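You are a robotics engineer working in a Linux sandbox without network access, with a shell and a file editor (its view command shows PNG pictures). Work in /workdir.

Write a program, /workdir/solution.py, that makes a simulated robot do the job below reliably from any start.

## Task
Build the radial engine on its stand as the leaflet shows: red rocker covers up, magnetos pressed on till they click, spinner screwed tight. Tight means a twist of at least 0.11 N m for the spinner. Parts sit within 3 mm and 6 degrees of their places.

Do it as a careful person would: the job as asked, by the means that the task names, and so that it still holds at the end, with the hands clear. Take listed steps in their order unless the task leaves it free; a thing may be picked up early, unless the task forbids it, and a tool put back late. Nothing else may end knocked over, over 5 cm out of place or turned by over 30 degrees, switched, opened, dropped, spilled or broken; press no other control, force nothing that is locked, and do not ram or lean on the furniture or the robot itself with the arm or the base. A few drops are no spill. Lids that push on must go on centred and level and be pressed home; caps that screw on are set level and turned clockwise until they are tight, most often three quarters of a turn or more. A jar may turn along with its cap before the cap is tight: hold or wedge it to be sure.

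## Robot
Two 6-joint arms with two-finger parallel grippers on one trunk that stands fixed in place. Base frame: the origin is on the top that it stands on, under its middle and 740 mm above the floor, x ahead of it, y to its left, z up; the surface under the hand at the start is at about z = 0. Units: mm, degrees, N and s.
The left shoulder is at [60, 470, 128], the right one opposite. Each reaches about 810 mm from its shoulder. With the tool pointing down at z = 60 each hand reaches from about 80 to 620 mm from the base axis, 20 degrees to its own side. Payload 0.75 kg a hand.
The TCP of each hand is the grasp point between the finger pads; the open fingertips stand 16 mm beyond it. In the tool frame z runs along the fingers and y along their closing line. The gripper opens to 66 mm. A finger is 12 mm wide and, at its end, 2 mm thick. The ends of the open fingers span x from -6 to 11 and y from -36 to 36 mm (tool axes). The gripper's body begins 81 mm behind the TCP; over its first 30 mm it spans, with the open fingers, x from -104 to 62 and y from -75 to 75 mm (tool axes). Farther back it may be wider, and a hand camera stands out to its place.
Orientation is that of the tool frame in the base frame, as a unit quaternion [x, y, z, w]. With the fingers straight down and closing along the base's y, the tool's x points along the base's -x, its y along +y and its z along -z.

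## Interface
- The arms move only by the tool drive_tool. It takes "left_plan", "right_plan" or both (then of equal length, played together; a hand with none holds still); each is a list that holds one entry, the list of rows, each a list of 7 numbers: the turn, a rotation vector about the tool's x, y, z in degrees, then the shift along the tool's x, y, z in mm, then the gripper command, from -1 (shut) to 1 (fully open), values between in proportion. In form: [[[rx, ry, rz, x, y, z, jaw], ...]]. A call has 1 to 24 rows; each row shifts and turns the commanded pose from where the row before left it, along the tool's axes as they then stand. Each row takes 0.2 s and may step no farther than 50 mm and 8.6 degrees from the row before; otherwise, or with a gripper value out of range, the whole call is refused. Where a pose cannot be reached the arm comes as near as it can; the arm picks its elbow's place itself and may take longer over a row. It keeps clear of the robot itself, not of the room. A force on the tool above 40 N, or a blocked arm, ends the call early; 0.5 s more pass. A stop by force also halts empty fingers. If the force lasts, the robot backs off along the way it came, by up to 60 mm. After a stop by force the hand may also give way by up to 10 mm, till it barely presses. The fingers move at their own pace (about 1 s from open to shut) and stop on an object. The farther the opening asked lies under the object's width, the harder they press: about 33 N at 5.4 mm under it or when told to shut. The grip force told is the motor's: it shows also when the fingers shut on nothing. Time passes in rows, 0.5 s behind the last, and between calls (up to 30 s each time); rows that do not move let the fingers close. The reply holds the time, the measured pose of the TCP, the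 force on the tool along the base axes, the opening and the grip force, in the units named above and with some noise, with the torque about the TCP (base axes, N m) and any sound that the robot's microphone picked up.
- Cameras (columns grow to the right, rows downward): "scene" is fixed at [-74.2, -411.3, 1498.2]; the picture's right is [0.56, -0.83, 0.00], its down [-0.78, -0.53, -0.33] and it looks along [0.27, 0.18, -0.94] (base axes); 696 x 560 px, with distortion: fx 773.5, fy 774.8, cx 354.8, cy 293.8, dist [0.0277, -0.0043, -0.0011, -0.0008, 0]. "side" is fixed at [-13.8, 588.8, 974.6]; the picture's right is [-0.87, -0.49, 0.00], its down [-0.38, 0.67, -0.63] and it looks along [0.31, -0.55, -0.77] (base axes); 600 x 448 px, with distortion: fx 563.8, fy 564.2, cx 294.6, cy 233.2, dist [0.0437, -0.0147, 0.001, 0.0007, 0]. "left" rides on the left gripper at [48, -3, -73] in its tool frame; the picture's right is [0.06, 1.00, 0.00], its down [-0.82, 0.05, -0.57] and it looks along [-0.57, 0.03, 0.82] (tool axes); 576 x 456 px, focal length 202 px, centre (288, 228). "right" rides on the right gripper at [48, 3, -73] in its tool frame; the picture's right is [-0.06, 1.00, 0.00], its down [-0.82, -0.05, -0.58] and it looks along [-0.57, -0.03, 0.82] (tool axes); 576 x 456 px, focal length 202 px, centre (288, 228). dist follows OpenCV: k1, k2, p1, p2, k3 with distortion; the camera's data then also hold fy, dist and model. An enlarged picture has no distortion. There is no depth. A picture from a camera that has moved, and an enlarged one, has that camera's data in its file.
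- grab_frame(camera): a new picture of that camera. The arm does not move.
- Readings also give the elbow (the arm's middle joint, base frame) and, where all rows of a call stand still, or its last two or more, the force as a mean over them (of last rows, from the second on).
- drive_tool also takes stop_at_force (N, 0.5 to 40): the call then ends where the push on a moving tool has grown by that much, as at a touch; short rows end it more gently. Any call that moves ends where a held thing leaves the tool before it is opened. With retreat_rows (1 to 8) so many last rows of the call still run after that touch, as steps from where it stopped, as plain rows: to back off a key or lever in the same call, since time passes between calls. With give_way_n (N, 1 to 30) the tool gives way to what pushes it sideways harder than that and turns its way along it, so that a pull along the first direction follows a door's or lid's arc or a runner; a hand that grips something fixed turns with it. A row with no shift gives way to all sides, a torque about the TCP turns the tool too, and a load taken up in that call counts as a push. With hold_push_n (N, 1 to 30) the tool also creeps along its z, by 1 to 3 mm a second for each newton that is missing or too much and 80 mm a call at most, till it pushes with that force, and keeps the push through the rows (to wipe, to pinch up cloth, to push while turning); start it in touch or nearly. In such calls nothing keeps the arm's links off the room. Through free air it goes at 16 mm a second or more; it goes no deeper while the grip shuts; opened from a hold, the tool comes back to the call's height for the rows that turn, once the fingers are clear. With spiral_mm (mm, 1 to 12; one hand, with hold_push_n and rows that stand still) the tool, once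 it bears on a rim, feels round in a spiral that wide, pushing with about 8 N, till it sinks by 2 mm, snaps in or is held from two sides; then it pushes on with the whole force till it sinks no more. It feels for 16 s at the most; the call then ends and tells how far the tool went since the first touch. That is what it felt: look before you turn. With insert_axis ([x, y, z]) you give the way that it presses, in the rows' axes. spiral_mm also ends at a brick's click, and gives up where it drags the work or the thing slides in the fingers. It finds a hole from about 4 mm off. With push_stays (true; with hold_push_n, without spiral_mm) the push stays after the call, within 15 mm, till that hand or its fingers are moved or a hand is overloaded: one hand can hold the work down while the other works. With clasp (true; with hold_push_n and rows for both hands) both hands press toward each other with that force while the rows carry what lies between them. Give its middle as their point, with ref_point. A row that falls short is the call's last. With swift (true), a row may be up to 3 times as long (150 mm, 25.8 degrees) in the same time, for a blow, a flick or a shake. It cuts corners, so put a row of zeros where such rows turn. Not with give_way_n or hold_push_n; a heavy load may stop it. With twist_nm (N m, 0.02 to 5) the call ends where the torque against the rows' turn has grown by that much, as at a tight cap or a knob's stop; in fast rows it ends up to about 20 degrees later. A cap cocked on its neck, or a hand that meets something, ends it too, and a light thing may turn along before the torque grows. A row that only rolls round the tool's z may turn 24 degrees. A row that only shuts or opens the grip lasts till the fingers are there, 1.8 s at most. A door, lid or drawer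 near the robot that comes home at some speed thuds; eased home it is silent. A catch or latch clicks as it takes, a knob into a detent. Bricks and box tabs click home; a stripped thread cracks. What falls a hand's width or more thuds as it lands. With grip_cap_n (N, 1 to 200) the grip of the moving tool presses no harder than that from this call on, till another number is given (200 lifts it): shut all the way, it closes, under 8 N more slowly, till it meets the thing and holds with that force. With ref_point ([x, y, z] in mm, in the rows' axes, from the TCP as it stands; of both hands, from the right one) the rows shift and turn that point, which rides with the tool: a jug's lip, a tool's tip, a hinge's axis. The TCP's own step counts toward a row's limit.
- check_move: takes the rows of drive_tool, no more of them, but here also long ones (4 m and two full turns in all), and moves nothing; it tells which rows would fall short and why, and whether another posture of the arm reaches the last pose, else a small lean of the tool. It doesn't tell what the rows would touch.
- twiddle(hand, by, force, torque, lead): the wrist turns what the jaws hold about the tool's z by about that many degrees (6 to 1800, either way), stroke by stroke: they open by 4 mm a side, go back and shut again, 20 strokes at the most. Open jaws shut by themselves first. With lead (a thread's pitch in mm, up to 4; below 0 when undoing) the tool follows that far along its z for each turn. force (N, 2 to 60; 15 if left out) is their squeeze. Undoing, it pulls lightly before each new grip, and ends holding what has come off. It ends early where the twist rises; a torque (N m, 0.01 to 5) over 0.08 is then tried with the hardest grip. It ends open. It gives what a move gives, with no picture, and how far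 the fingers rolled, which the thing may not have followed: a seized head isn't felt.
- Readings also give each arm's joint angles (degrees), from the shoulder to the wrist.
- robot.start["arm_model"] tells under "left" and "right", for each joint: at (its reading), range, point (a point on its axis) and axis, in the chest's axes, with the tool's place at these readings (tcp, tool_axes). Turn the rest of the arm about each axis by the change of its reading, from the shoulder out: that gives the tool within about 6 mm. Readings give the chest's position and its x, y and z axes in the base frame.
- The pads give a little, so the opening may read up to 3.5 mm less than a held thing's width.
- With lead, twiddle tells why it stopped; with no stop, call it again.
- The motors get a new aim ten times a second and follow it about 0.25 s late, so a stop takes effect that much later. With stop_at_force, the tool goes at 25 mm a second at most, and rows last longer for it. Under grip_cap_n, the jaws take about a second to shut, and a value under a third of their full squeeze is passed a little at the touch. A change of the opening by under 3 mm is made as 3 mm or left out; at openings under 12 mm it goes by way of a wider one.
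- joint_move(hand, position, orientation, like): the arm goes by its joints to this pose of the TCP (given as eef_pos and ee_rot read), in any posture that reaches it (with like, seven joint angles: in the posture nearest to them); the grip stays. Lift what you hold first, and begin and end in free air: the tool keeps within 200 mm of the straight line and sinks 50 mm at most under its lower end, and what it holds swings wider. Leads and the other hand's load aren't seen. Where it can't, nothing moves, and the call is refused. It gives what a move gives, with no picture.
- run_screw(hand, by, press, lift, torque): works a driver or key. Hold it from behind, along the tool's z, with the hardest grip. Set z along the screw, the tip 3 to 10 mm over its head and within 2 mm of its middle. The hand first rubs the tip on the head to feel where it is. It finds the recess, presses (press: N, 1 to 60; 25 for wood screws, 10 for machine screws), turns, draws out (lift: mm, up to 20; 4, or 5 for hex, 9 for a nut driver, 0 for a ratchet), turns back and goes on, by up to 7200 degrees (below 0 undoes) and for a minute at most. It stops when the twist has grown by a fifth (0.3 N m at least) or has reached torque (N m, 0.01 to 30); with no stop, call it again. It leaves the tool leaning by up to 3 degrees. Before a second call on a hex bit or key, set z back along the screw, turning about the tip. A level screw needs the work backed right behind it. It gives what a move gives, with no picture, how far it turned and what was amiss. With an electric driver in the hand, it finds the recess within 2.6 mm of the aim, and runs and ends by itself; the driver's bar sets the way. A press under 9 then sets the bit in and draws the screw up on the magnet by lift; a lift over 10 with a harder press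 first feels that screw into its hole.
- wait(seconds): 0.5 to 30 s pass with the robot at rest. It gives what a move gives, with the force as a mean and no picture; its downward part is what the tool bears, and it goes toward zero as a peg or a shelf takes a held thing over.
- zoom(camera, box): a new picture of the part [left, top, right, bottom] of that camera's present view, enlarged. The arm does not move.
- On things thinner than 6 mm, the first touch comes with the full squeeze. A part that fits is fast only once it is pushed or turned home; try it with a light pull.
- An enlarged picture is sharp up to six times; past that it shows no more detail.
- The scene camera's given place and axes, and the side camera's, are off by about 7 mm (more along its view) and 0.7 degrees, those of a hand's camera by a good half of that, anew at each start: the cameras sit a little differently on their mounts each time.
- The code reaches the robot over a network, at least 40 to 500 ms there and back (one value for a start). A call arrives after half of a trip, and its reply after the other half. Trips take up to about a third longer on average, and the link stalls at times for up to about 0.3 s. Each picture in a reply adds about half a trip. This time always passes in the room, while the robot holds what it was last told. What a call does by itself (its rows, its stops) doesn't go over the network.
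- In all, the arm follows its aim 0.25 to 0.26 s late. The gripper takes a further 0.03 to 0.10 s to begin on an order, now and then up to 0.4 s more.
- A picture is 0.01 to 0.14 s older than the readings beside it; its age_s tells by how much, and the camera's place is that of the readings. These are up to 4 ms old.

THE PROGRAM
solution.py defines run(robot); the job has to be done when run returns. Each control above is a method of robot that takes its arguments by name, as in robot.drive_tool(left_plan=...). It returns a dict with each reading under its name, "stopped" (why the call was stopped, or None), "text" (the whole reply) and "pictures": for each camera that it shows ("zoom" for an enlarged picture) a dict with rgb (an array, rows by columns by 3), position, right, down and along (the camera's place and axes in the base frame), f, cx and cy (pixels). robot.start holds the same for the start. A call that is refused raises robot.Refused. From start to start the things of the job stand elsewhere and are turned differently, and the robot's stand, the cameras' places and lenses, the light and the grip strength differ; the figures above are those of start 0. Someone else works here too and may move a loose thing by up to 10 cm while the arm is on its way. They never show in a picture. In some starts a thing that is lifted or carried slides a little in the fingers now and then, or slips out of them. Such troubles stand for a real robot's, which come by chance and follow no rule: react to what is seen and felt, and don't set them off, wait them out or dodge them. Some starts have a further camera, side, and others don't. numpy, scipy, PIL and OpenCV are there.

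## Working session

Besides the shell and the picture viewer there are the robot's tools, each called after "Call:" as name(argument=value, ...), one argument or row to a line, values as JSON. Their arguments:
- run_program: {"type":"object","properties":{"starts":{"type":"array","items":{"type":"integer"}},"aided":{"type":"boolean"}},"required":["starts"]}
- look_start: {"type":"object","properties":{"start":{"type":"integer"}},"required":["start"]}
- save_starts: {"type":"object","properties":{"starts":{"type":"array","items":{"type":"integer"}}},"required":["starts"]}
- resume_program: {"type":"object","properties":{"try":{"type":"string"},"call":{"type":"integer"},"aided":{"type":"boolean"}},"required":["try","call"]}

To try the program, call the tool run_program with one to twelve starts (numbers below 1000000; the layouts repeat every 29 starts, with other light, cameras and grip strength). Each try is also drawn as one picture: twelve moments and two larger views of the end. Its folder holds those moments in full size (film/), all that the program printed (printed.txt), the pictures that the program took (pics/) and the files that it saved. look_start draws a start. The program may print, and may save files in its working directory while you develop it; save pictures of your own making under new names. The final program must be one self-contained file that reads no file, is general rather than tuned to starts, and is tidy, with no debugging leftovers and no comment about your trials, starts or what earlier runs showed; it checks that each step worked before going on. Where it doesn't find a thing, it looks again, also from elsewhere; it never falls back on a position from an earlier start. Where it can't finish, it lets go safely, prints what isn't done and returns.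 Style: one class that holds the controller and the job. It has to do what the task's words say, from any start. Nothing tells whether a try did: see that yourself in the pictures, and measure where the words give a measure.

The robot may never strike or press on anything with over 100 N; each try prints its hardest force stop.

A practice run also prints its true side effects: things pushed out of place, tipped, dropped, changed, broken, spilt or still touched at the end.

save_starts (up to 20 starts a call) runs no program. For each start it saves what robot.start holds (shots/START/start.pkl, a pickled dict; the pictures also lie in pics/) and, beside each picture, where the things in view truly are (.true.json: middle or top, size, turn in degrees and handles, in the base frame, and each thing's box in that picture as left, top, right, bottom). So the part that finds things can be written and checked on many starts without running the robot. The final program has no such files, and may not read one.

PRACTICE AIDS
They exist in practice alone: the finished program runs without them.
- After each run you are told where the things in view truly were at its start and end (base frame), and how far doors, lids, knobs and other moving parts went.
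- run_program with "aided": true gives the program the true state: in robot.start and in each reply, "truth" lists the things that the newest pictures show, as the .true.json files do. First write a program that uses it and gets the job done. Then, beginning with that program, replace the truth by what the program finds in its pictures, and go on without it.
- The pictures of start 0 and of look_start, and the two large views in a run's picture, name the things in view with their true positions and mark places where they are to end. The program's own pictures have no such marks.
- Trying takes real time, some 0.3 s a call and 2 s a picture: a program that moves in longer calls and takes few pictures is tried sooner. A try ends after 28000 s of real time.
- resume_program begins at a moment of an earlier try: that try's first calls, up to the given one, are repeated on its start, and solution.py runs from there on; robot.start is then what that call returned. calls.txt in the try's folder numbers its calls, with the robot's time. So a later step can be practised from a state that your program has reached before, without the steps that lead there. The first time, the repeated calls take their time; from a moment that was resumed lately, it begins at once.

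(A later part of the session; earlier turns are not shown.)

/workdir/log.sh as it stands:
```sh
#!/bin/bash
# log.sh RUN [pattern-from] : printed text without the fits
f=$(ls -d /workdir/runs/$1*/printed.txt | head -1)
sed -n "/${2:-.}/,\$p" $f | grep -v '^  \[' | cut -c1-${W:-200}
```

Call:
run_program(
  starts=[29,30,36,43,48,53],
)

```text
start 29: the program crashed; ended at 518 s after 403 calls; force stops 0; side effects: none; picture: runs/025_start29/film.png
truly, at the start (base frame, mm): engine stand middle [332.0, -189.0, 75.0], turned -109.0 degrees; exhaust ring middle [290.0, -427.0, 15.0], turned -91.0 degrees; cam drum middle [290.0, -427.0, 20.0], turned -91.0 degrees; engine cylinder middle [198.0, -39.0, 24.0], turned -79.0 degrees; engine cylinder middle [180.0, 53.0, 24.0], turned -79.0 degrees; engine cylinder middle [263.0, -27.0, 24.0], turned -79.0 degrees; engine cylinder middle [245.0, 66.0, 24.0], turned -79.0 degrees; engine cylinder middle [328.0, -14.0, 24.0], turned -79.0 degrees; engine cylinder middle [310.0, 78.0, 24.0], turned -79.0 degrees; engine cylinder middle [393.0, -2.0, 24.0], turned -79.0 degrees; front crankcase middle [441.0, -409.0, 23.0], turned -91.0 degrees; planet gear middle [333.0, -556.0, 14.0], turned -91.0 degrees; planet gear middle [381.0, -557.0, 14.0], turned -91.0 degrees; planet gear middle [429.0, -558.0, 14.0], turned -91.0 degrees; sun gear middle [477.0, -560.0, 19.0], turned -91.0 degrees; nose case middle [386.0, 94.0, 24.0], turned -79.0 degrees
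truly, at the end (base frame, mm): engine stand middle [332.0, -189.0, 75.0], turned -109.0 degrees; exhaust ring middle [332.0, -190.0, 41.0], turned -81.0 degrees; cam drum middle [332.0, -189.0, 58.0], turned 159.0 degrees; engine cylinder middle [382.0, -158.0, 64.0], turned 32.0 degrees; engine cylinder middle [212.0, 15.0, 24.0], turned -87.0 degrees; engine cylinder middle [263.0, -27.0, 24.0], turned -79.0 degrees; engine cylinder middle [338.0, -131.0, 64.0], turned 84.0 degrees; engine cylinder middle [328.0, -14.0, 24.0], turned -79.0 degrees; engine cylinder middle [304.0, 82.0, 24.0], turned -78.0 degrees; engine cylinder middle [392.0, -2.0, 24.0], turned -79.0 degrees; front crankcase middle [441.0, -409.0, 23.0], turned -91.0 degrees; planet gear middle [333.0, -556.0, 14.0], turned -91.0 degrees; planet gear middle [381.0, -557.0, 14.0], turned -91.0 degrees; planet gear middle [429.0, -558.0, 14.0], turned -91.0 degrees; sun gear middle [477.0, -560.0, 19.0], turned -91.0 degrees; nose case middle [386.0, 94.0, 24.0], turned -79.0 degrees
0.30  0.02  0.02 | F [-9.8, -13.4, 0.2] w 26.8
   s -2.2 | -0.09 -0.24   29.9 |  0.30  0.02  0.02 | F [-8.6, -12.7, 3.7] w 26.8
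   s -1.5 |  0.62  0.56   29.3 |  0.30  0.02  0.02 | F [-10.2, -13.4, 6.5] w 26.8
   s -1.5 |  0.99  0.90   29.1 |  0.12 -0.25  0.25 | F [-2.4, -3.2, 10.2] w 26.8
  lower to 18.7 -> False
  [160] t=490.4 cylinder held score 0.21 n612 tw [ 0.01 -0.01 -0.03 -0.06 -0.03 -0.  ] sd [0.2 0.2 0.4 0.3 0.2 0.1] 0.1s
  [161] t=490.4 cylinder held score 0.18 n656 tw [ 0.43  0.1  -1.21  0.14  3.66  0.13] sd [4.4 1.3 4.1 3.  8.  3. ] 0.1s
slid False [ 4.19 -0.8  29.16 -0.3  -0.18  0.25] [-2.4, -3.2, 10.2] 26.8 490.4
the cylinder does not go on in this hold
  [162] t=501.8 cylinder held score 0.42 n611 tw [ 0.17  0.06 -0.13  0.05 -0.32 -0.03] sd [1.  1.  1.1 2.  2.  2. ] 0.1s
  [163] t=501.8 cylinder held score 0.42 n611 tw [ 0.18  0.06 -0.14  0.06 -0.34 -0.03] sd [4.6 1.6 4.2 3.6 8.2 3.6] 0.2s
INSPECT [-0.13  0.05  0.11 -0.06 -0.32  0.01]
   s -3.0 | -0.51 -0.27   19.5 | -0.49 -0.10  0.19 | F [12.0, 21.3, -1.4] w 26.8
   s -3.0 | -0.66 -0.69   17.7 | -0.49 -0.22 -0.07 | F [11.9, 20.9, -2.4] w 26.8
   s -3.0 | -0.30 -1.22   11.8 |  0.05  0.04 -0.04 | F [-1.0, -0.8, 2.1] w 26.8
   s -3.0 |  0.57 -0.28   11.0 |  0.21 -0.13 -0.00 | F [-3.2, -6.8, 2.6] w 26.8
   s -3.0 |  0.38  0.18    8.0 |  0.14 -0.18 -0.16 | F [1.2, 0.0, 4.0] w 26.8
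   s -3.0 |  0.66  0.69    6.0 |  0.22 -0.08 -0.23 | F [1.9, 2.7, 5.8] w 26.8
   s -1.5 | -1.48 -0.84    0.7 | -0.33  0.46  0.13 | F [-5.4, -10.3, 0.4] w 26.8
   s -3.0 | -1.70 -0.29    0.6 | -0.23  0.23  0.09 | F [-0.3, 0.6, 3.8] w 26.8
   s -1.5 | -0.46  0.80   -0.8 |  0.13 -0.08  0.11 | F [-0.7, -1.6, 5.9] w 26.8
   s -1.5 | -0.02  1.33   -0.8 |  0.21 -0.15  0.09 | F [3.6, 7.0, 7.7] w 26.8
  lower to -8.0 -> False
Traceback (most recent call last):
  File "solution.py", line 4, in run
    b=begin(robot); do_steps(b,range(19))
                    ~~~~~~~~^^^^^^^^^^^^^
  File "/workdir/harness.py", line 125, in do_steps
    if i in which: print('STEP',i,k);seats=b.fit_one(k,seats);save(b,str(i))
                                           ~~~~~~~~~^^^^^^^^^
  File "/workdir/engine.py", line 1366, in fit_one
    raise Stuck(f"the {kind} could not be fitted")
engine.Stuck: the cylinder could not be fitted

start 30: the program crashed; ended at 551 s after 408 calls; force stops 0; side effects: none; picture: runs/025_start30/film.png
truly, at the start (base frame, mm): engine stand middle [403.0, -259.0, 75.0], turned -99.0 degrees; exhaust ring middle [261.0, -442.0, 15.0], turned -92.0 degrees; cam drum middle [261.0, -442.0, 20.0], turned -92.0 degrees; engine cylinder middle [204.0, -66.0, 24.0], turned -89.0 degrees; engine cylinder middle [203.0, 28.0, 24.0], turned -89.0 degrees; engine cylinder middle [270.0, -65.0, 24.0], turned -89.0 degrees; engine cylinder middle [269.0, 29.0, 24.0], turned -89.0 degrees; engine cylinder middle [336.0, -64.0, 24.0], turned -89.0 degrees; engine cylinder middle [335.0, 30.0, 24.0], turned -89.0 degrees; engine cylinder middle [402.0, -63.0, 24.0], turned -89.0 degrees; front crankcase middle [411.0, -426.0, 23.0], turned -92.0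 degrees; planet gear middle [302.0, -571.0, 14.0], turned -92.0 degrees; planet gear middle [350.0, -573.0, 14.0], turned -92.0 degrees; planet gear middle [398.0, -575.0, 14.0], turned -92.0 degrees; sun gear middle [445.0, -577.0, 19.0], turned -92.0 degrees; nose case middle [413.0, 32.0, 24.0], turned -89.0 degrees
truly, at the end (base frame, mm): engine stand middle [403.0, -259.0, 75.0], turned -99.0 degrees; exhaust ring middle [403.0, -259.0, 41.0], turned 125.0 degrees; cam drum middle [403.0, -259.0, 58.0], turned -176.0 degrees; engine cylinder middle [400.0, -200.0, 64.0], turned 94.0 degrees; engine cylinder middle [203.0, 28.0, 24.0], turned -89.0 degrees; engine cylinder middle [462.0, -268.0, 64.0], turned -9.0 degrees; engine cylinder middle [355.0, -225.0, 64.0], turned 145.0 degrees; engine cylinder middle [432.0, -310.0, 64.0], turned -61.0 degrees; engine cylinder middle [381.0, -313.0, 64.0], turned -112.0 degrees; engine cylinder middle [447.0, -219.0, 64.0], turned 42.0 degrees; front crankcase middle [411.0, -426.0, 23.0], turned -92.0 degrees; planet gear middle [302.0, -571.0, 14.0], turned -92.0 degrees; planet gear middle [350.0, -573.0, 14.0], turned -92.0 degrees; planet gear middle [398.0, -575.0, 14.0], turned -92.0 degrees; sun gear middle [445.0, -577.0, 19.0], turned -92.0 degrees; nose case middle [413.0, 32.0, 24.0], turned -89.0 degrees
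.10 | F [4.1, 2.0, 3.2] w 28.9
   s -2.2 |  0.57 -0.34   13.6 |  0.21 -0.40  0.21 | F [-6.8, -2.7, 2.2] w 28.9
   s -1.5 |  0.36 -0.09   13.3 |  0.07 -0.33  0.24 | F [3.9, 1.8, 5.4] w 28.9
   s -1.5 | -0.10  0.50   10.2 |  0.25 -0.05  0.49 | F [-3.8, -2.8, 2.0] w 28.9
  lower to 12.3 -> True
   s -5.0 | -0.58  0.27    7.4 |  0.09  0.03  0.41 | F [3.8, 2.4, 4.6] w 28.9
   s -3.4 | -0.74  0.22    4.0 |  0.06  0.04  0.16 | F [3.7, 1.0, 4.8] w 28.9
  lower to 4.0 -> True
   s -2.5 | -0.46  0.34    0.9 |  0.04  0.05  0.06 | F [3.1, 1.6, 4.2] w 28.8
   s -1.5 | -0.57  0.34   -0.4 |  0.05  0.05  0.06 | F [5.6, 1.3, 7.5] w 28.8
  lower to -0.3 -> True
  [148] t=538.2 cylinder held score 0.35 n696 tw [ 0.03 -0.07  0.02  0.    0.04 -0.13] sd [0.2 0.2 0.3 0.2 0.1 0.1] 0.1s
  [149] t=538.2 cylinder held score 0.35 n699 tw [ 0.03 -0.08  0.03 -0.04  0.04 -0.18] sd [4.3 1.6 3.9 3.  7.8 3.6] 0.2s
slid True [-0.12  0.54 -0.33  0.05  0.03 -0.03] [5.6, 1.3, 7.5] 28.8 538.2
  [150] t=543.0 stand  score 0.28 n422 tw [ 0.05 -0.42 -0.35 -0.05 -0.01  0.02] sd [0.6 0.6 0.4 0.1 0.1 0.3] 0.3s
  [151] t=543.0 stand  score 0.29 n418 tw [ 0.06 -0.44 -0.34 -0.09 -0.03  0.07] sd [6.  6.  0.5 0.3 0.3 6. ] 0.3s
  [152] t=543.0 cylinder fitted score 0.33 n693 tw [ 0.03  0.19 -0.   -0.02  0.08 -0.13] sd [0.6 0.5 1.  1.  1.  2. ] 0.1s
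  [153] t=543.0 cylinder fitted score 0.33 n693 tw [ 0.02  0.2  -0.01  0.    0.09 -0.12] sd [2.1 2.1 4.1 5.1 5.1 5.4] 0.2s
left True [ 0.03  0.16  0.01 -0.02  0.08 -0.14] [7.5, 3.0, -4.4] 33.8 543.0
== checkpoint 7 call 404 t 543.0 real 567
STEP 8 cylinder
FOUND [('cylinder', 418, -348, -8)]
the cylinder is out of reach
the cylinder is out of reach
the cylinder is out of reach
the cylinder is out of reach
the cylinder is out of reach
the cylinder is out of reach
Traceback (most recent call last):
  File "solution.py", line 4, in run
    b=begin(robot); do_steps(b,range(19))
                    ~~~~~~~~^^^^^^^^^^^^^
  File "/workdir/harness.py", line 125, in do_steps
    if i in which: print('STEP',i,k);seats=b.fit_one(k,seats);save(b,str(i))
                                           ~~~~~~~~~^^^^^^^^^
  File "/workdir/engine.py", line 1366, in fit_one
    raise Stuck(f"the {kind} could not be fitted")
engine.Stuck: the cylinder could not be fitted

start 36: the program crashed; ended at 506 s after 349 calls; force stops 0; side effects: none; picture: runs/025_start36/film.png
truly, at the start (base frame, mm): engine stand middle [395.0, -183.0, 75.0], turned -104.0 degrees; exhaust ring middle [261.0, -408.0, 15.0], turned -91.0 degrees; cam drum middle [261.0, -408.0, 20.0], turned -91.0 degrees; engine cylinder middle [201.0, 38.0, 24.0], turned -102.0 degrees; engine cylinder middle [220.0, 130.0, 24.0], turned -102.0 degrees; engine cylinder middle [265.0, 24.0, 24.0], turned -102.0 degrees; engine cylinder middle [285.0, 116.0, 24.0], turned -102.0 degrees; engine cylinder middle [330.0, 11.0, 24.0], turned -102.0 degrees; engine cylinder middle [349.0, 103.0, 24.0], turned -102.0 degrees; engine cylinder middle [395.0, -3.0, 24.0], turned -102.0 degrees; front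 crankcase middle [411.0, -389.0, 23.0], turned -91.0 degrees; planet gear middle [304.0, -537.0, 14.0], turned -91.0 degrees; planet gear middle [352.0, -538.0, 14.0], turned -91.0 degrees; planet gear middle [400.0, -539.0, 14.0], turned -91.0 degrees; sun gear middle [448.0, -540.0, 19.0], turned -91.0 degrees; nose case middle [426.0, 88.0, 24.0], turned -102.0 degrees
truly, at the end (base frame, mm): engine stand middle [395.0, -183.0, 75.0], turned -104.0 degrees; exhaust ring middle [395.0, -183.0, 41.0], turned 180.0 degrees; cam drum middle [395.0, -183.0, 58.0], turned -157.0 degrees; engine cylinder middle [442.0, -148.0, 64.0], turned 37.0 degrees; engine cylinder middle [213.0, 118.0, 24.0], turned -105.0 degrees; engine cylinder middle [452.0, -198.0, 64.0], turned -14.0 degrees; engine cylinder middle [277.0, 101.0, 24.0], turned -105.0 degrees; engine cylinder middle [396.0, -124.0, 64.0], turned 89.0 degrees; engine cylinder middle [337.0, 77.0, 24.0], turned -110.0 degrees; engine cylinder middle [381.0, -23.0, 24.0], turned -105.0 degrees; front crankcase middle [411.0, -389.0, 23.0], turned -91.0 degrees; planet gear middle [304.0, -537.0, 14.0], turned -91.0 degrees; planet gear middle [352.0, -538.0, 14.0], turned -91.0 degrees; planet gear middle [400.0, -539.0, 14.0], turned -91.0 degrees; sun gear middle [448.0, -540.0, 19.0], turned -91.0 degrees; nose case middle [417.0, 66.0, 24.0], turned -105.0 degrees
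8 7.9 0.7 0.4 0.4 7.2] 0.2s
  [130] t=482.2 cylinder  score 0.44 n603 tw [ 0.56  0.37  0.01  0.09 -0.1   0.1 ] sd [0.4 0.4 0.5 0.2 0.2 0.2] 0.1s
  [131] t=482.2 cylinder  score 0.44 n604 tw [ 0.58  0.42  0.01  0.21 -0.16  0.13] sd [6.  6.  0.6 0.4 0.4 6. ] 0.2s
   s -1.5 | -1.11 -1.65    3.5 | -0.58  0.26 -0.20 | F [-2.7, -4.3, 3.5] w 41.0
  lower to 0.0 -> False
  [132] t=488.7 cylinder held score 0.44 n613 tw [-0.32 -0.21 -0.02  0.1   0.09 -0.04] sd [1.  1.  0.8 1.5 1.5 2. ] 0.1s
  [133] t=488.7 cylinder held score 0.44 n613 tw [-0.32 -0.21 -0.02  0.1   0.11 -0.04] sd [4.4 1.5 4.1 3.4 8.1 3.6] 0.2s
in hand [ 5.95  0.1  -1.02  0.04 -1.43 -0.1 ] 27.0 28.7
SLIDE cylinder [ 5.68 -0.11  1.14  0.07  1.43 -0.07] 488.7
a way is out of reach
  [134] t=490.5 cylinder held score 0.44 n612 tw [ 0.   -0.   -0.03 -0.02  0.   -0.  ] sd [1.  1.  1.1 2.  2.  2. ] 0.1s
  [135] t=490.5 cylinder held score 0.44 n612 tw [ 0.   -0.   -0.03 -0.02 -0.   -0.  ] sd [4.3 1.5 4.1 3.6 8.2 3.6] 0.1s
INSPECT [-0.01  0.    0.02  0.01  0.    0.01]
   s -3.0 | -1.20 -0.53   18.0 | -0.05  0.28 -0.01 | F [0.7, 2.1, 4.9] w 27.0
   s -3.0 | -0.29 -1.57   13.2 | -0.22  0.29  0.08 | F [-2.5, -5.2, 2.0] w 27.0
   s -3.0 |  1.07 -2.46   10.5 | -0.52  0.10  0.12 | F [-0.2, -2.5, 4.4] w 27.0
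   s -3.0 | -0.58 -1.82    6.9 | -0.69 -0.01 -0.01 | F [-2.0, -4.2, 2.8] w 27.0
   s -3.0 | -0.56  0.98    5.2 |  0.24 -0.01  0.17 | F [2.3, 3.1, 3.2] w 27.0
   s -3.0 |  0.02  0.62    3.0 |  0.36 -0.20  0.13 | F [0.5, 2.2, 4.1] w 27.0
   s -3.0 |  0.21 -0.80   -0.0 | -0.02 -0.44  0.06 | F [-7.1, -11.4, 3.7] w 27.0
   s -3.0 |  2.58  3.16   -0.0 |  0.54 -0.15 -0.27 | F [-6.6, -13.0, 1.9] w 27.0
  lower to -8.0 -> False
PICK right cylinder [398.   0.   8.] tool z [ 0.03  0.14 -0.99] yaw 76
a way is out of reach
Traceback (most recent call last):
  File "solution.py", line 4, in run
    b=begin(robot); do_steps(b,range(19))
                    ~~~~~~~~^^^^^^^^^^^^^
  File "/workdir/harness.py", line 125, in do_steps
    if i in which: print('STEP',i,k);seats=b.fit_one(k,seats);save(b,str(i))
                                           ~~~~~~~~~^^^^^^^^^
  File "/workdir/engine.py", line 1366, in fit_one
    raise Stuck(f"the {kind} could not be fitted")
engine.Stuck: the cylinder could not be fitted

start 43: the program ran to its end; ended at 1253 s after 1046 calls; force stops 0; side effects: none; picture: runs/025_start43/film.png
truly, at the start (base frame, mm): engine stand middle [405.0, -249.0, 75.0], turned -52.0 degrees; exhaust ring middle [264.0, -446.0, 15.0], turned -91.0 degrees; cam drum middle [264.0, -446.0, 20.0], turned -91.0 degrees; engine cylinder middle [249.0, -59.0, 24.0], turned -78.0 degrees; engine cylinder middle [230.0, 33.0, 24.0], turned -78.0 degrees; engine cylinder middle [314.0, -45.0, 24.0], turned -78.0 degrees; engine cylinder middle [295.0, 47.0, 24.0], turned -78.0 degrees; engine cylinder middle [379.0, -32.0, 24.0], turned -78.0 degrees; engine cylinder middle [360.0, 60.0, 24.0], turned -78.0 degrees; engine cylinder middle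 [443.0, -19.0, 24.0], turned -78.0 degrees; front crankcase middle [415.0, -427.0, 23.0], turned -91.0 degrees; planet gear middle [308.0, -575.0, 14.0], turned -91.0 degrees; planet gear middle [356.0, -576.0, 14.0], turned -91.0 degrees; planet gear middle [404.0, -577.0, 14.0], turned -91.0 degrees; sun gear middle [452.0, -578.0, 19.0], turned -91.0 degrees; nose case middle [436.0, 77.0, 24.0], turned -78.0 degrees
truly, at the end (base frame, mm): engine stand middle [405.0, -249.0, 75.0], turned -52.0 degrees; exhaust ring middle [405.0, -249.0, 41.0], turned 22.0 degrees; cam drum middle [405.0, -249.0, 58.0], turned -72.0 degrees; engine cylinder middle [406.0, -190.0, 64.0], turned 89.0 degrees; engine cylinder middle [359.0, -212.0, 64.0], turned 141.0 degrees; engine cylinder middle [462.0, -263.0, 64.0], turned -14.0 degrees; engine cylinder middle [452.0, -213.0, 64.0], turned 38.0 degrees; engine cylinder middle [430.0, -302.0, 64.0], turned -65.0 degrees; engine cylinder middle [379.0, -302.0, 64.0], turned -116.0 degrees; engine cylinder middle [347.0, -261.0, 64.0], turned -168.0 degrees; front crankcase middle [403.0, -250.0, 85.0], turned -52.0 degrees; planet gear middle [419.0, -238.0, 94.0], turned -106.0 degrees; planet gear middle [407.0, -267.0, 94.0], turned -106.0 degrees; planet gear middle [388.0, -243.0, 94.0], turned -18.0 degrees; sun gear middle [405.0, -249.0, 99.0], turned 70.0 degrees; nose case middle [405.0, -249.0, 104.0], turned 20.0 degrees
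 1.1 0.4 0.6 1.8] 0.1s
  [417] t=1220.2 propeller fitted score 0.30 n96 tw [-0.09  0.26 -1.21  1.03  0.25  0.57] sd [2.  2.  4.2 5.  5.  5.3] 0.1s
  [418] t=1220.2 spinner fitted score 0.45 n218 tw [ 0.35  0.31 -2.93  2.94 -1.54 -0.01] sd [0.5 0.6 1.1 1.  1.  0.1] 0.1s
  [419] t=1220.2 spinner fitted score 0.46 n222 tw [ 0.36  0.31 -2.84  3.2  -1.7  -0.  ] sd [2.1 2.1 4.2 5.1 5.1 0.1] 0.2s
left True [ 0.17  0.04 -2.28  2.93 -1.54 -0.  ] [1.6, 2.3, -6.0] 37.0 1220.2
  [420] t=1232.1 stand  score 0.22 n276 tw [-0.3  -0.41 -0.58 -0.17  0.12 -0.26] sd [0.7 0.7 0.4 0.1 0.1 0.3] 0.3s
  [421] t=1232.1 stand  score 0.21 n260 tw [-0.37 -0.48 -0.54 -0.31  0.17 -0.3 ] sd [6.  6.  0.5 0.3 0.3 6. ] 0.3s
  [422] t=1232.1 propeller fitted score 0.41 n48 tw [ 0.14  0.3  -0.25 -0.04  0.13  0.01] sd [0.2 0.4 0.9 0.3 0.4 1.4] 0.1s
  [423] t=1232.1 propeller fitted score 0.44 n44 tw [ 0.04  0.11  0.79  0.58 -0.51  1.  ] sd [2.  2.  4.1 5.  5.  5.2] 0.1s
   s -4.0 |  0.61 -0.17   19.0 |  0.26  0.03 -0.01 | F [4.8, 2.1, 4.3] w 44.0
   s -4.0 |  0.33 -0.23   14.1 |  0.05 -0.12 -0.02 | F [0.5, -0.7, 4.8] w 44.0
   s -4.0 | -0.17 -0.14   10.8 |  0.05 -0.12 -0.03 | F [0.5, 0.6, 4.5] w 44.0
   s -4.0 |  0.43  0.55    6.4 | -0.07 -0.14  0.32 | F [0.9, -0.2, 4.3] w 44.0
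   s -4.0 |  0.12  0.04    2.6 | -0.07 -0.14  0.31 | F [0.3, 0.9, 5.0] w 44.0
   s -2.6 |  0.00  0.14    0.1 | -0.09 -0.03  0.30 | F [1.0, 0.7, 4.8] w 44.0
  lower to 0.0 -> True
   STOPPED 1037 drive_tool stopped in row 3 (right hand): the torque grew by the amount asked; the commanded pose is now the measured one
wind True [0.02, 0.04, 0.04, -0.16, 0.19, 0.27, 0.25] -66.34827473295083
  [424] t=1252.0 stand  score 0.24 n231 tw [-0.25 -0.53  0.01  0.11  0.01  0.25] sd [0.7 0.7 0.4 0.1 0.1 0.3] 0.3s
  [425] t=1252.0 stand  score 0.25 n229 tw [-0.28 -0.49 -0.08  0.42 -0.16  0.33] sd [6.  6.  0.5 0.3 0.3 6. ] 0.3s
  [426] t=1252.0 propeller fitted score 0.28 n129 tw [-0.22 -0.19  1.05  2.05 -1.75 -0.06] sd [0.5 0.6 2.6 4.1 4.3 3.1] 0.1s
  [427] t=1252.0 propeller fitted score 0.28 n127 tw [-0.21 -0.26  0.22  1.98 -1.22 -0.04] sd [2.1 2.1 4.7 6.5 6.6 5.9] 0.1s
  [428] t=1252.0 spinner fitted score 0.45 n221 tw [-0.03  0.4  -2.45 -2.89 -1.44 -0.  ] sd [0.6 0.6 1.2 1.  1.  0.1] 0.1s
  [429] t=1252.0 spinner fitted score 0.46 n221 tw [-0.01  0.42 -2.27 -3.22 -1.73  0.  ] sd [2.1 2.1 4.2 5.1 5.1 0.1] 0.2s
left True [-0.08  0.42 -2.03 -2.82 -1.42 -0.  ] [8.8, 6.8, 2.9] 36.8 1252.0
== checkpoint 18 call 1046 t 1252.0 real 1606

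start 48: the program ran to its end; ended at 1302 s after 927 calls; force stops 0; side effects: none; picture: runs/025_start48/film.png
truly, at the start (base frame, mm): engine stand middle [335.0, -158.0, 75.0], turned -94.0 degrees; exhaust ring middle [278.0, -338.0, 15.0], turned -95.0 degrees; cam drum middle [278.0, -338.0, 20.0], turned -95.0 degrees; engine cylinder middle [245.0, -2.0, 24.0], turned -82.0 degrees; engine cylinder middle [231.0, 91.0, 24.0], turned -82.0 degrees; engine cylinder middle [310.0, 8.0, 24.0], turned -82.0 degrees; engine cylinder middle [297.0, 101.0, 24.0], turned -82.0 degrees; engine cylinder middle [376.0, 17.0, 24.0], turned -82.0 degrees; engine cylinder middle [362.0, 110.0, 24.0], turned -82.0 degrees; engine cylinder middle [441.0, 27.0, 24.0], turned -82.0 degrees; front crankcase middle [429.0, -329.0, 23.0], turned -95.0 degrees; planet gear middle [313.0, -469.0, 14.0], turned -95.0 degrees; planet gear middle [360.0, -473.0, 14.0], turned -95.0 degrees; planet gear middle [408.0, -477.0, 14.0], turned -95.0 degrees; sun gear middle [456.0, -482.0, 19.0], turned -95.0 degrees; nose case middle [439.0, 123.0, 24.0], turned -82.0 degrees
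truly, at the end (base frame, mm): engine stand middle [335.0, -158.0, 75.0], turned -95.0 degrees; exhaust ring middle [335.0, -158.0, 41.0], turned -10.0 degrees; cam drum middle [336.0, -158.0, 58.0], turned 5.0 degrees; engine cylinder middle [395.0, -163.0, 64.0], turned -5.0 degrees; engine cylinder middle [376.0, -115.0, 64.0], turned 47.0 degrees; engine cylinder middle [368.0, -207.0, 64.0], turned -56.0 degrees; engine cylinder middle [327.0, -99.0, 64.0], turned 98.0 degrees; engine cylinder middle [280.0, -179.0, 64.0], turned -159.0 degrees; engine cylinder middle [284.0, -128.0, 64.0], turned 151.0 degrees; engine cylinder middle [318.0, -214.0, 64.0], turned -107.0 degrees; front crankcase middle [333.0, -157.0, 85.0], turned -95.0 degrees; planet gear middle [353.0, -159.0, 94.0], turned -103.0 degrees; planet gear middle [328.0, -141.0, 94.0], turned -165.0 degrees; planet gear middle [325.0, -172.0, 94.0], turned -44.0 degrees; sun gear middle [336.0, -158.0, 99.0], turned 130.0 degrees; nose case middle [336.0, -157.0, 104.0], turned 139.0 degrees
 0.2 0.3] 0.3s
  [401] t=1269.3 stand  score 0.23 n196 tw [ 0.54 -0.31 -0.03 -0.08 -0.26 -0.34] sd [6.1 6.1 0.6 0.3 0.3 6. ] 0.3s
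  [402] t=1269.3 propeller fitted score 0.32 n85 tw [-0.22  0.13 -0.23 -0.13 -0.45  0.11] sd [0.4 0.3 0.8 0.2 0.3 1.1] 0.1s
  [403] t=1269.3 propeller fitted score 0.33 n82 tw [-0.22  0.2   0.9  -0.94 -1.75  0.8 ] sd [2.  2.  4.1 5.  5.  5.1] 0.1s
  [404] t=1269.3 spinner fitted score 0.44 n221 tw [ 0.3   0.24 -2.97 -0.89 -3.14 -0.02] sd [0.6 0.5 1.1 1.  1.  0.1] 0.1s
  [405] t=1269.3 spinner fitted score 0.44 n216 tw [ 0.32  0.23 -2.94 -0.94 -3.33 -0.02] sd [2.1 2.1 4.2 5.1 5.1 0.1] 0.2s
left True [ 0.02  0.28 -2.33 -0.87 -3.12 -0.  ] [0.2, 0.3, -6.2] 36.6 1269.3
  [406] t=1281.5 stand  score 0.25 n223 tw [ 0.08  0.11 -0.12  0.08  0.04  0.15] sd [0.7 0.7 0.5 0.2 0.2 0.3] 0.3s
  [407] t=1281.5 stand  score 0.25 n228 tw [ 0.01  0.19 -0.31  0.22  0.25  0.31] sd [6.  6.  0.6 0.3 0.3 6. ] 0.3s
  [408] t=1281.5 propeller fitted score 0.39 n60 tw [-0.01  0.06 -0.14  0.03 -0.06 -0.03] sd [0.3 0.3 0.8 0.2 0.3 1. ] 0.1s
  [409] t=1281.5 propeller fitted score 0.34 n83 tw [-0.96  0.91 -1.44  3.51  2.03 -0.39] sd [2.  2.  4.1 5.  5.  5.1] 0.1s
   s -4.0 |  0.80  0.86   11.3 | -0.05 -0.01  0.12 | F [0.4, 1.2, 4.7] w 43.6
   s -4.0 |  0.18  0.02    6.6 | -0.16 -0.04  0.14 | F [0.1, 1.6, 4.0] w 43.6
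   s -4.0 |  0.04 -0.33    1.5 | -0.30  0.04  0.15 | F [2.1, 2.6, 4.5] w 43.6
   s -1.5 |  0.25  0.20    0.6 | -0.16 -0.03  0.15 | F [1.0, 1.8, 5.8] w 43.6
   s -1.5 |  0.15 -0.01   -0.8 | -0.16 -0.03  0.16 | F [1.1, 1.8, 5.4] w 43.6
  lower to 0.0 -> True
wind True [0.05, 0.02, 0.23, 0.24, 0.42] -90.51773564504408
  [410] t=1300.6 stand  score 0.24 n243 tw [-0.07 -0.    0.07  0.12 -0.1   0.28] sd [0.7 0.7 0.5 0.1 0.1 0.3] 0.3s
  [411] t=1300.6 stand  score 0.26 n243 tw [-0.09  0.07  0.07  0.17 -0.14  0.65] sd [6.  6.  0.5 0.3 0.3 6. ] 0.3s
  [412] t=1300.6 propeller fitted score 0.22 n121 tw [ 0.04  0.31  0.02 -0.03 -0.08 -0.05] sd [0.3 0.3 0.8 0.2 0.3 1. ] 0.1s
  [413] t=1300.6 propeller fitted score 0.26 n107 tw [ 0.14  0.01 -0.67 -3.97 -2.23 -1.55] sd [2.  2.  4.1 5.  5.  5.1] 0.1s
  [414] t=1300.6 spinner fitted score 0.43 n223 tw [ 0.74  0.99 -3.51 -3.14  0.98  0.02] sd [0.6 0.6 1.1 1.  1.  0.1] 0.1s
  [415] t=1300.6 spinner fitted score 0.45 n221 tw [ 0.76  1.   -3.33 -3.57  1.07  0.02] sd [2.1 2.1 4.2 5.1 5.1 0.1] 0.2s
left True [ 0.65  0.91 -3.15 -3.05  0.93  0.  ] [2.2, 1.5, -6.4] 37.0 1300.6
== checkpoint 18 call 927 t 1300.6 real 1762

start 53: the program ran to its end; ended at 1254 s after 958 calls; force stops 0; side effects: none; picture: runs/025_start53/film.png
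truly, at the start (base frame, mm): engine stand middle [341.0, -196.0, 75.0], turned -104.0 degrees; exhaust ring middle [282.0, -373.0, 15.0], turned -90.0 degrees; cam drum middle [282.0, -373.0, 20.0], turned -90.0 degrees; engine cylinder middle [190.0, -12.0, 24.0], turned -76.0 degrees; engine cylinder middle [168.0, 80.0, 24.0], turned -76.0 degrees; engine cylinder middle [255.0, 4.0, 24.0], turned -76.0 degrees; engine cylinder middle [232.0, 95.0, 24.0], turned -76.0 degrees; engine cylinder middle [319.0, 20.0, 24.0], turned -76.0 degrees; engine cylinder middle [296.0, 111.0, 24.0], turned -76.0 degrees; engine cylinder middle [383.0, 36.0, 24.0], turned -76.0 degrees; front crankcase middle [432.0, -351.0, 23.0], turned -90.0 degrees; planet gear middle [329.0, -501.0, 14.0], turned -90.0 degrees; planet gear middle [377.0, -501.0, 14.0], turned -90.0 degrees; planet gear middle [425.0, -501.0, 14.0], turned -90.0 degrees; sun gear middle [473.0, -500.0, 19.0], turned -90.0 degrees; nose case middle [371.0, 131.0, 24.0], turned -76.0 degrees
truly, at the end (base frame, mm): engine stand middle [342.0, -196.0, 75.0], turned -104.0 degrees; exhaust ring middle [342.0, -196.0, 41.0], turned -13.0 degrees; cam drum middle [341.0, -196.0, 58.0], turned -73.0 degrees; engine cylinder middle [388.0, -160.0, 64.0], turned 38.0 degrees; engine cylinder middle [399.0, -210.0, 64.0], turned -14.0 degrees; engine cylinder middle [342.0, -137.0, 64.0], turned 89.0 degrees; engine cylinder middle [296.0, -159.0, 64.0], turned 141.0 degrees; engine cylinder middle [284.0, -208.0, 64.0], turned -168.0 degrees; engine cylinder middle [367.0, -250.0, 64.0], turned -65.0 degrees; engine cylinder middle [315.0, -249.0, 64.0], turned -116.0 degrees; front crankcase middle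 [340.0, -195.0, 85.0], turned -104.0 degrees; planet gear middle [359.0, -200.0, 94.0], turned -80.0 degrees; planet gear middle [337.0, -178.0, 94.0], turned -174.0 degrees; planet gear middle [329.0, -208.0, 94.0], turned -68.0 degrees; sun gear middle [341.0, -196.0, 99.0], turned 39.0 degrees; nose case middle [342.0, -195.0, 104.0], turned 138.0 degrees
ler fitted score 0.28 n108 tw [ 0.17 -0.11 -0.83  0.85 -0.64  1.13] sd [0.7 0.7 3.1 4.  4.3 3.8] 0.1s
  [407] t=1219.6 propeller fitted score 0.27 n108 tw [ 0.31 -0.17 -1.66  1.19 -0.61  0.19] sd [2.1 2.1 5.1 6.4 6.6 6.3] 0.1s
  [408] t=1219.6 spinner fitted score 0.47 n221 tw [ 0.   -0.17 -2.77 -0.11  3.29 -0.  ] sd [0.6 0.6 1.1 1.  1.  0.1] 0.2s
  [409] t=1219.6 spinner fitted score 0.48 n224 tw [-0.02 -0.18 -2.54 -0.17  4.12 -0.  ] sd [2.1 2.1 4.2 5.1 5.1 0.1] 0.2s
left True [ 0.17 -0.16 -2.22 -0.11  3.24 -0.  ] [1.0, 1.0, -5.7] 37.1 1219.6
  [410] t=1232.0 stand  score 0.19 n228 tw [-0.29 -0.28  0.17 -0.1   0.09 -0.17] sd [0.7 0.7 0.4 0.1 0.1 0.3] 0.3s
  [411] t=1232.0 stand  score 0.18 n234 tw [-0.32 -0.33  0.17 -0.19  0.18 -0.23] sd [6.  6.  0.5 0.3 0.3 6. ] 0.3s
  [412] t=1232.0 propeller fitted score 0.36 n41 tw [-0.05 -0.02  0.09 -0.01  0.01 -0.18] sd [0.3 0.4 1.4 0.6 0.6 2.4] 0.1s
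  [413] t=1232.0 propeller fitted score 0.36 n42 tw [-0.1   0.02  0.38 -0.14  0.14 -0.61] sd [2.  2.  4.2 5.  5.  5.5] 0.1s
   s -4.0 |  0.81  1.51   17.1 |  0.43 -0.60  0.58 | F [-2.0, -1.4, 1.5] w 43.9
   s -4.0 |  0.21  0.14   12.0 |  0.14  0.03  0.58 | F [1.9, 2.7, 4.8] w 43.9
   s -4.0 |  0.32  0.14    9.8 |  0.25  0.06  0.22 | F [1.6, 1.1, 5.2] w 43.9
   s -4.0 | -0.52  0.30    4.3 |  0.10 -0.21 -0.36 | F [1.6, 1.0, 4.3] w 43.9
   s -4.0 | -0.08  0.77    0.2 | -0.10  0.09 -0.36 | F [-2.9, -3.0, 0.5] w 43.9
  lower to 0.0 -> True
   STOPPED 948 drive_tool stopped in row 3 (right hand): the torque grew by the amount asked; the commanded pose is now the measured one
wind True [0.04, 0.03, 0.02, 0.17, 0.19, 0.27, 0.22] -84.94893320857584
  [414] t=1252.9 stand  score 0.16 n226 tw [-0.19 -0.06  0.02  0.07 -0.09  0.32] sd [0.7 0.7 0.4 0.1 0.1 0.3] 0.3s
  [415] t=1252.9 stand  score 0.20 n191 tw [-0.13  0.03 -0.01  0.32 -0.16  1.8 ] sd [6.  6.  0.5 0.3 0.3 6. ] 0.3s
  [416] t=1252.9 propeller fitted score 0.24 n121 tw [ 0.28  0.47  0.22 -0.34  0.42 -0.44] sd [0.4 0.4 1.4 0.6 0.6 2.2] 0.1s
  [417] t=1252.9 propeller fitted score 0.16 n89 tw [ 0.6   0.76  0.49  0.53 -0.15 -0.38] sd [2.  2.  4.2 5.  5.  5.4] 0.1s
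  [418] t=1252.9 spinner fitted score 0.39 n220 tw [-0.51 -0.77 -3.14  2.03 -1.57 -0.01] sd [0.6 0.6 1.2 1.  1.  0.1] 0.1s
  [419] t=1252.9 spinner fitted score 0.38 n220 tw [-0.53 -0.81 -2.57  3.3  -1.76  0.  ] sd [2.1 2.1 4.2 5.1 5.1 0.1] 0.1s
left True [-0.36 -0.74 -2.66  1.94 -1.47 -0.  ] [2.9, 1.9, 1.6] 37.6 1252.9
== checkpoint 18 call 958 t 1252.9 real 1675
```

```bash
cd /workdir; f() { ./log.sh $1 "$2" | grep -v '^   s' | grep -v 'lower to.*True' | grep -v '^==' | head -${3:-60}; }; W=330 f 025_start29 . 70
```

```text
FOUND [('stand', 322, -200, -96)]
FOUND [('ring', 296, -426, 0), ('drum', 298, -428, 0), ('cylinder', 274, -30, -80), ('cylinder', 210, -42, -80), ('cylinder', 404, -6, -72), ('cylinder', 338, -18, -72), ('cylinder', 258, 62, -80), ('cylinder', 192, 52, -80), ('cylinder', 320, 72, -72), ('propeller', 286, 148, 12), ('nose', 396, 88, 0), ('cover', 452, -416, -96)
STEP 0 ring
PICK right ring [ 296. -426.    8.] tool z [-0.21  0.12 -0.97] yaw 60
  lower to 0.0 -> False
in hand [ 0.53  0.23  1.46  0.71 -0.06  0.02] 14.2 32.0
slid True [-0.59  0.57  0.18 -0.02  0.08 -0.09] [3.6, 1.9, 3.2] 14.2 65.8
left True [-0.28 -0.05 -0.35 -0.12 -0.19 -0.  ] [-2.1, -0.7, -3.4] 21.1 70.7
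STEP 1 drum
PICK right drum [ 298. -428.    8.] tool z [ 0.  0. -1.] yaw 0
in hand [ 0.02 -0.13 -0.28  0.21  0.11 -0.07] 20.8 32.2
slid True [-0.15  0.01  0.13 -0.02  0.07 -0.11] [4.2, 2.5, 12.5] 20.8 130.8
left True [ 0.13  0.08 -0.15 -0.01 -0.14  0.  ] [0.1, 0.4, -7.5] 28.8 135.1
STEP 2 cylinder
PICK right cylinder [210. -42.   8.] tool z [-0.05  0.3  -0.95] yaw -80
in hand [ 1.12 -0.15 -1.95 -0.12 -0.4   0.01] 26.8 31.8
SLIDE cylinder [ 1.6   0.13 -1.57 -0.11  0.4  -0.03] 159.1
  lower to 4.0 -> False
slid False [-0.39  0.12  7.74  0.34 -0.16  0.04] [3.0, 4.2, 5.0] 26.8 177.7
SLIDE cylinder [ 1.63  0.14 -1.56 -0.27  0.63 -0.1 ] 181.6
slid True [-0.33 -0.12  0.18  0.12  0.06  0.21] [-13.1, -10.2, -1.3] 26.8 200.2
left True [-0.31 -0.24  0.02  0.04  0.23 -0.15] [5.5, 4.7, -4.0] 33.8 206.1
STEP 3 cylinder
PICK right cylinder [192.  52.   8.] tool z [-0.05  0.3  -0.95] yaw -80
the cylinder is not where it was
PICK right cylinder [258.  62.   8.] tool z [-0.05  0.3  -0.95] yaw -80
in hand [ 1.84  0.06 -3.19  0.   -0.72 -0.  ] 26.8 32.0
SLIDE cylinder [ 2.59 -0.06 -2.59  0.    0.72  0.  ] 235.6
  lower to -0.3 -> False
slid True [-0.06 -0.31  0.28 -0.04  0.18  0.05] [2.9, 5.7, 14.6] 26.8 262.8
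left False [-0. -0.  0.  0.  0. -0.] [-1.3, -2.1, -5.8] 33.8 271.9
the cylinder does not sit well
PICK right cylinder [ 350. -136.   48.] tool z [-0.04 -0.3  -0.95] yaw 83
the cylinder is not where it was
PICK right cylinder [320.  72.   8.] tool z [-0.1   0.29 -0.95] yaw -72
in hand [-0.3   0.24  0.33  0.93  0.17  0.96] 26.8 32.1
  lower to 18.7 -> False
slid False [ 2.43  0.49 28.07  0.1  -0.12  0.58] [5.9, 10.6, 15.7] 26.8 315.8
  lower to 18.7 -> False
slid False [ 2.42  0.07 28.77  0.09 -0.25  0.06] [-2.3, -2.4, 5.7] 26.8 328.4
SLIDE cylinder [-1.74 -0.04  0.36  0.5   0.81  0.71] 331.9
  lower to 18.7 -> False
slid False [ 3.88  0.05 27.81 -0.28 -0.3  -0.02] [6.8, 11.1, 15.7] 26.8 340.0
the cylinder does not go on in this hold
INSPECT [ 1.31 -0.05 -0.2   0.26 -3.75  0.27]
  lower to -8.0 -> False
PICK right cylinder [320.  77.   8.] tool z [-0.06  0.3  -0.95] yaw -80
in hand [ 2.23 -0.27 -4.52 -0.47 -0.67  0.12] 26.8 31.8
SLIDE cylinder [ 3.37  0.15 -3.73 -0.49  0.67 -0.03] 378.6
  lower to 18.7 -> False
slid False [ 2.27  0.77 29.68  0.07 -0.23 -0.14] [-3.0, -2.3, 8.2] 26.8 392.2
SLIDE cylinder [ 3.31  0.23 -3.69 -0.85  0.51 -0.23] 396.0
  lower to 18.7 -> False
slid False [ 0.59 -1.81 29.92 -0.1  -0.04 -0.14] [-2.1, -4.8, 9.0] 26.8 402.3
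SLIDE cylinder [ 3.3   0.18 -3.63 -0.65  0.5  -0.13] 406.0
  lower to 18.7 -> False
slid False [ 2.83 -0.33 29.09 -0.08 -0.03 -0.06] [-6.8, -10.5, 7.4] 26.8 413.1
the cylinder does not go on in this hold
INSPECT [ 0.01 -0.03  0.06  0.16  0.12  0.15]
  lower to -8.0 -> False
PICK right cylinder [317.  77.   8.] tool z [-0.06  0.3  -0.95] yaw -79
in hand [-0.52 -0.27  3.22 -0.54  0.25  0.42] 26.8 32.2
SLIDE cylinder [-1.46  0.22  2.93 -0.65 -0.25  0.23] 455.6
  lower to 18.7 -> False
slid False [ 1.38 -1.16 28.97 -0.58 -0.18 -0.09] [8.5, 11.8, 16.0] 26.8 469.9
SLIDE cylinder [-1.01  0.11  2.34 -0.09 -0.2   0.37] 473.6
  lower to 18.7 -> False
slid False [ 3.09 -0.3  29.11  0.03 -0.8   0.38] [-5.5, -7.5, 5.8] 26.8 479.6
SLIDE cylinder [-1.43 -0.    2.45  0.07 -2.6   0.01] 483.4
  lower to 18.7 -> False
```

```bash
cd /workdir; W=600 ./log.sh 025_start30 | grep FOUND; ./log.sh 025_start36 'STEP 2' | grep -v '^   s' | grep -v 'lower to.*True' | grep -v '^==' | head -50
```

```text
FOUND [('stand', 402, -260, -96)]
FOUND [('ring', 260, -440, 0), ('drum', 260, -444, 0), ('cylinder', 400, -66, -96), ('cylinder', 336, -66, -88), ('cylinder', 334, 28, -96), ('cylinder', 270, -68, -88), ('cylinder', 208, -70, -96), ('cylinder', 268, 26, -88), ('cylinder', 336, -24, 88), ('propeller', 310, 106, 0), ('nose', 406, 24, 0), ('cover', 412, -430, -96), ('spinner', 386, -516, 0), ('sun', 440, -578, 0), ('magneto', 248, -574, 0), ('magneto', 254, -554, 0), ('planet', 350, -582, 0), ('planet', 394, -574, 0), ('planet', 304, -570, 0)]
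FOUND [('cylinder', 344, -34, -88)]
FOUND [('cylinder', 418, -348, -8)]
STEP 2 cylinder
PICK right cylinder [206.  36.   8.] tool z [ 0.05  0.13 -0.99] yaw 68
in hand [ 0.1   0.11  0.64  0.61 -0.23  0.74] 27.0 29.0
a pose is out of reach
INSPECT [-0.03 -0.    0.07  0.01 -0.02 -0.  ]
  lower to -8.0 -> False
PICK right cylinder [201.  38.   8.] tool z [ 0.03  0.14 -0.99] yaw 78
in hand [ 1.55 -0.11 -0.42 -0.07 -0.22  0.24] 27.0 28.4
SLIDE cylinder [-1.55 -0.12 -0.22  0.1  -0.22  0.23] 204.5
  lower to -0.3 -> False
slid True [ 0.22 -0.18  0.4   0.13 -0.05  0.15] [1.7, 1.8, 12.3] 27.0 237.6
left True [-0.04 -0.2   0.01  0.04 -0.08  0.14] [0.7, 1.5, -5.9] 33.8 243.2
STEP 3 cylinder
PICK right cylinder [334.  16.   8.] tool z [ 0.07  0.3  -0.95] yaw -104
in hand [-0.25  0.42 -1.43  0.88  0.01  0.6 ] 27.0 28.6
slid True [-0.48  0.23  0.11  0.04 -0.12  0.04] [6.1, 7.9, 8.1] 27.0 302.7
left True [-0.09 -0.03  0.18 -0.18 -0.    0.03] [6.3, 8.8, -4.6] 33.8 308.2
STEP 4 cylinder
PICK right cylinder [270.  26.   8.] tool z [ 0.05  0.13 -0.99] yaw 68
in hand [-0.05  0.06  0.33  0.08 -0.04  0.9 ] 27.0 29.2
slid True [-0.27 -0.2   0.11  0.07  0.29  0.04] [9.0, 4.8, 11.7] 27.0 355.0
left True [-0.25  0.06 -0.14  0.02  0.19  0.05] [1.5, 1.2, -5.5] 33.8 360.8
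STEP 5 cylinder
PICK right cylinder [224. 128.   8.] tool z [ 0.12  0.29 -0.95] yaw -112
  lower to 0.0 -> False
the fingers did not take the cylinder well
PICK right cylinder [352. 106.   8.] tool z [ 0.1   0.39 -0.91] yaw -104
in hand [19.81  0.02 -0.95 -0.58 -1.11 -0.71] 27.0 29.0
SLIDE cylinder [18.45 -0.43  6.67 -0.24  1.11 -0.88] 408.2
the cylinder does not go on in this hold
INSPECT [-0.    0.04  0.02 -0.09  0.08 -0.04]
  lower to -8.0 -> False
PICK right cylinder [351. 105.   8.] tool z [ 0.08  0.4  -0.91] yaw -102
  lower to 0.0 -> False
in hand [20.94 -0.35 -4.62 -1.81 -2.05  3.22] 27.4 28.8
SLIDE cylinder [20.81  1.23  3.22 -2.96  2.05  2.21] 437.6
the cylinder does not go on in this hold
INSPECT [-0.01 -0.06  0.08  0.13  0.13  0.03]
  lower to -8.0 -> False
PICK right cylinder [348.  96.   8.] tool z [ 0.08  0.3  -0.95] yaw -104
  lower to 0.0 -> False
in hand [12.94  0.17 -5.38  0.06 -2.42 -0.92] 27.0 29.1
SLIDE cylinder [13.51 -0.42 -2.    0.34  2.42 -0.86] 464.9
the cylinder does not go on in this hold
INSPECT [-0.04  0.05  0.02 -0.09 -0.08 -0.03]
  lower to -8.0 -> False
PICK right cylinder [340.  87.   8.] tool z [ 0.12  0.39 -0.91] yaw -108
  lower to 0.0 -> False
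in hand [ 5.95  0.1  -1.02  0.04 -1.43 -0.1 ] 27.0 28.7
SLIDE cylinder [ 5.68 -0.11  1.14  0.07  1.43 -0.07] 488.7
```

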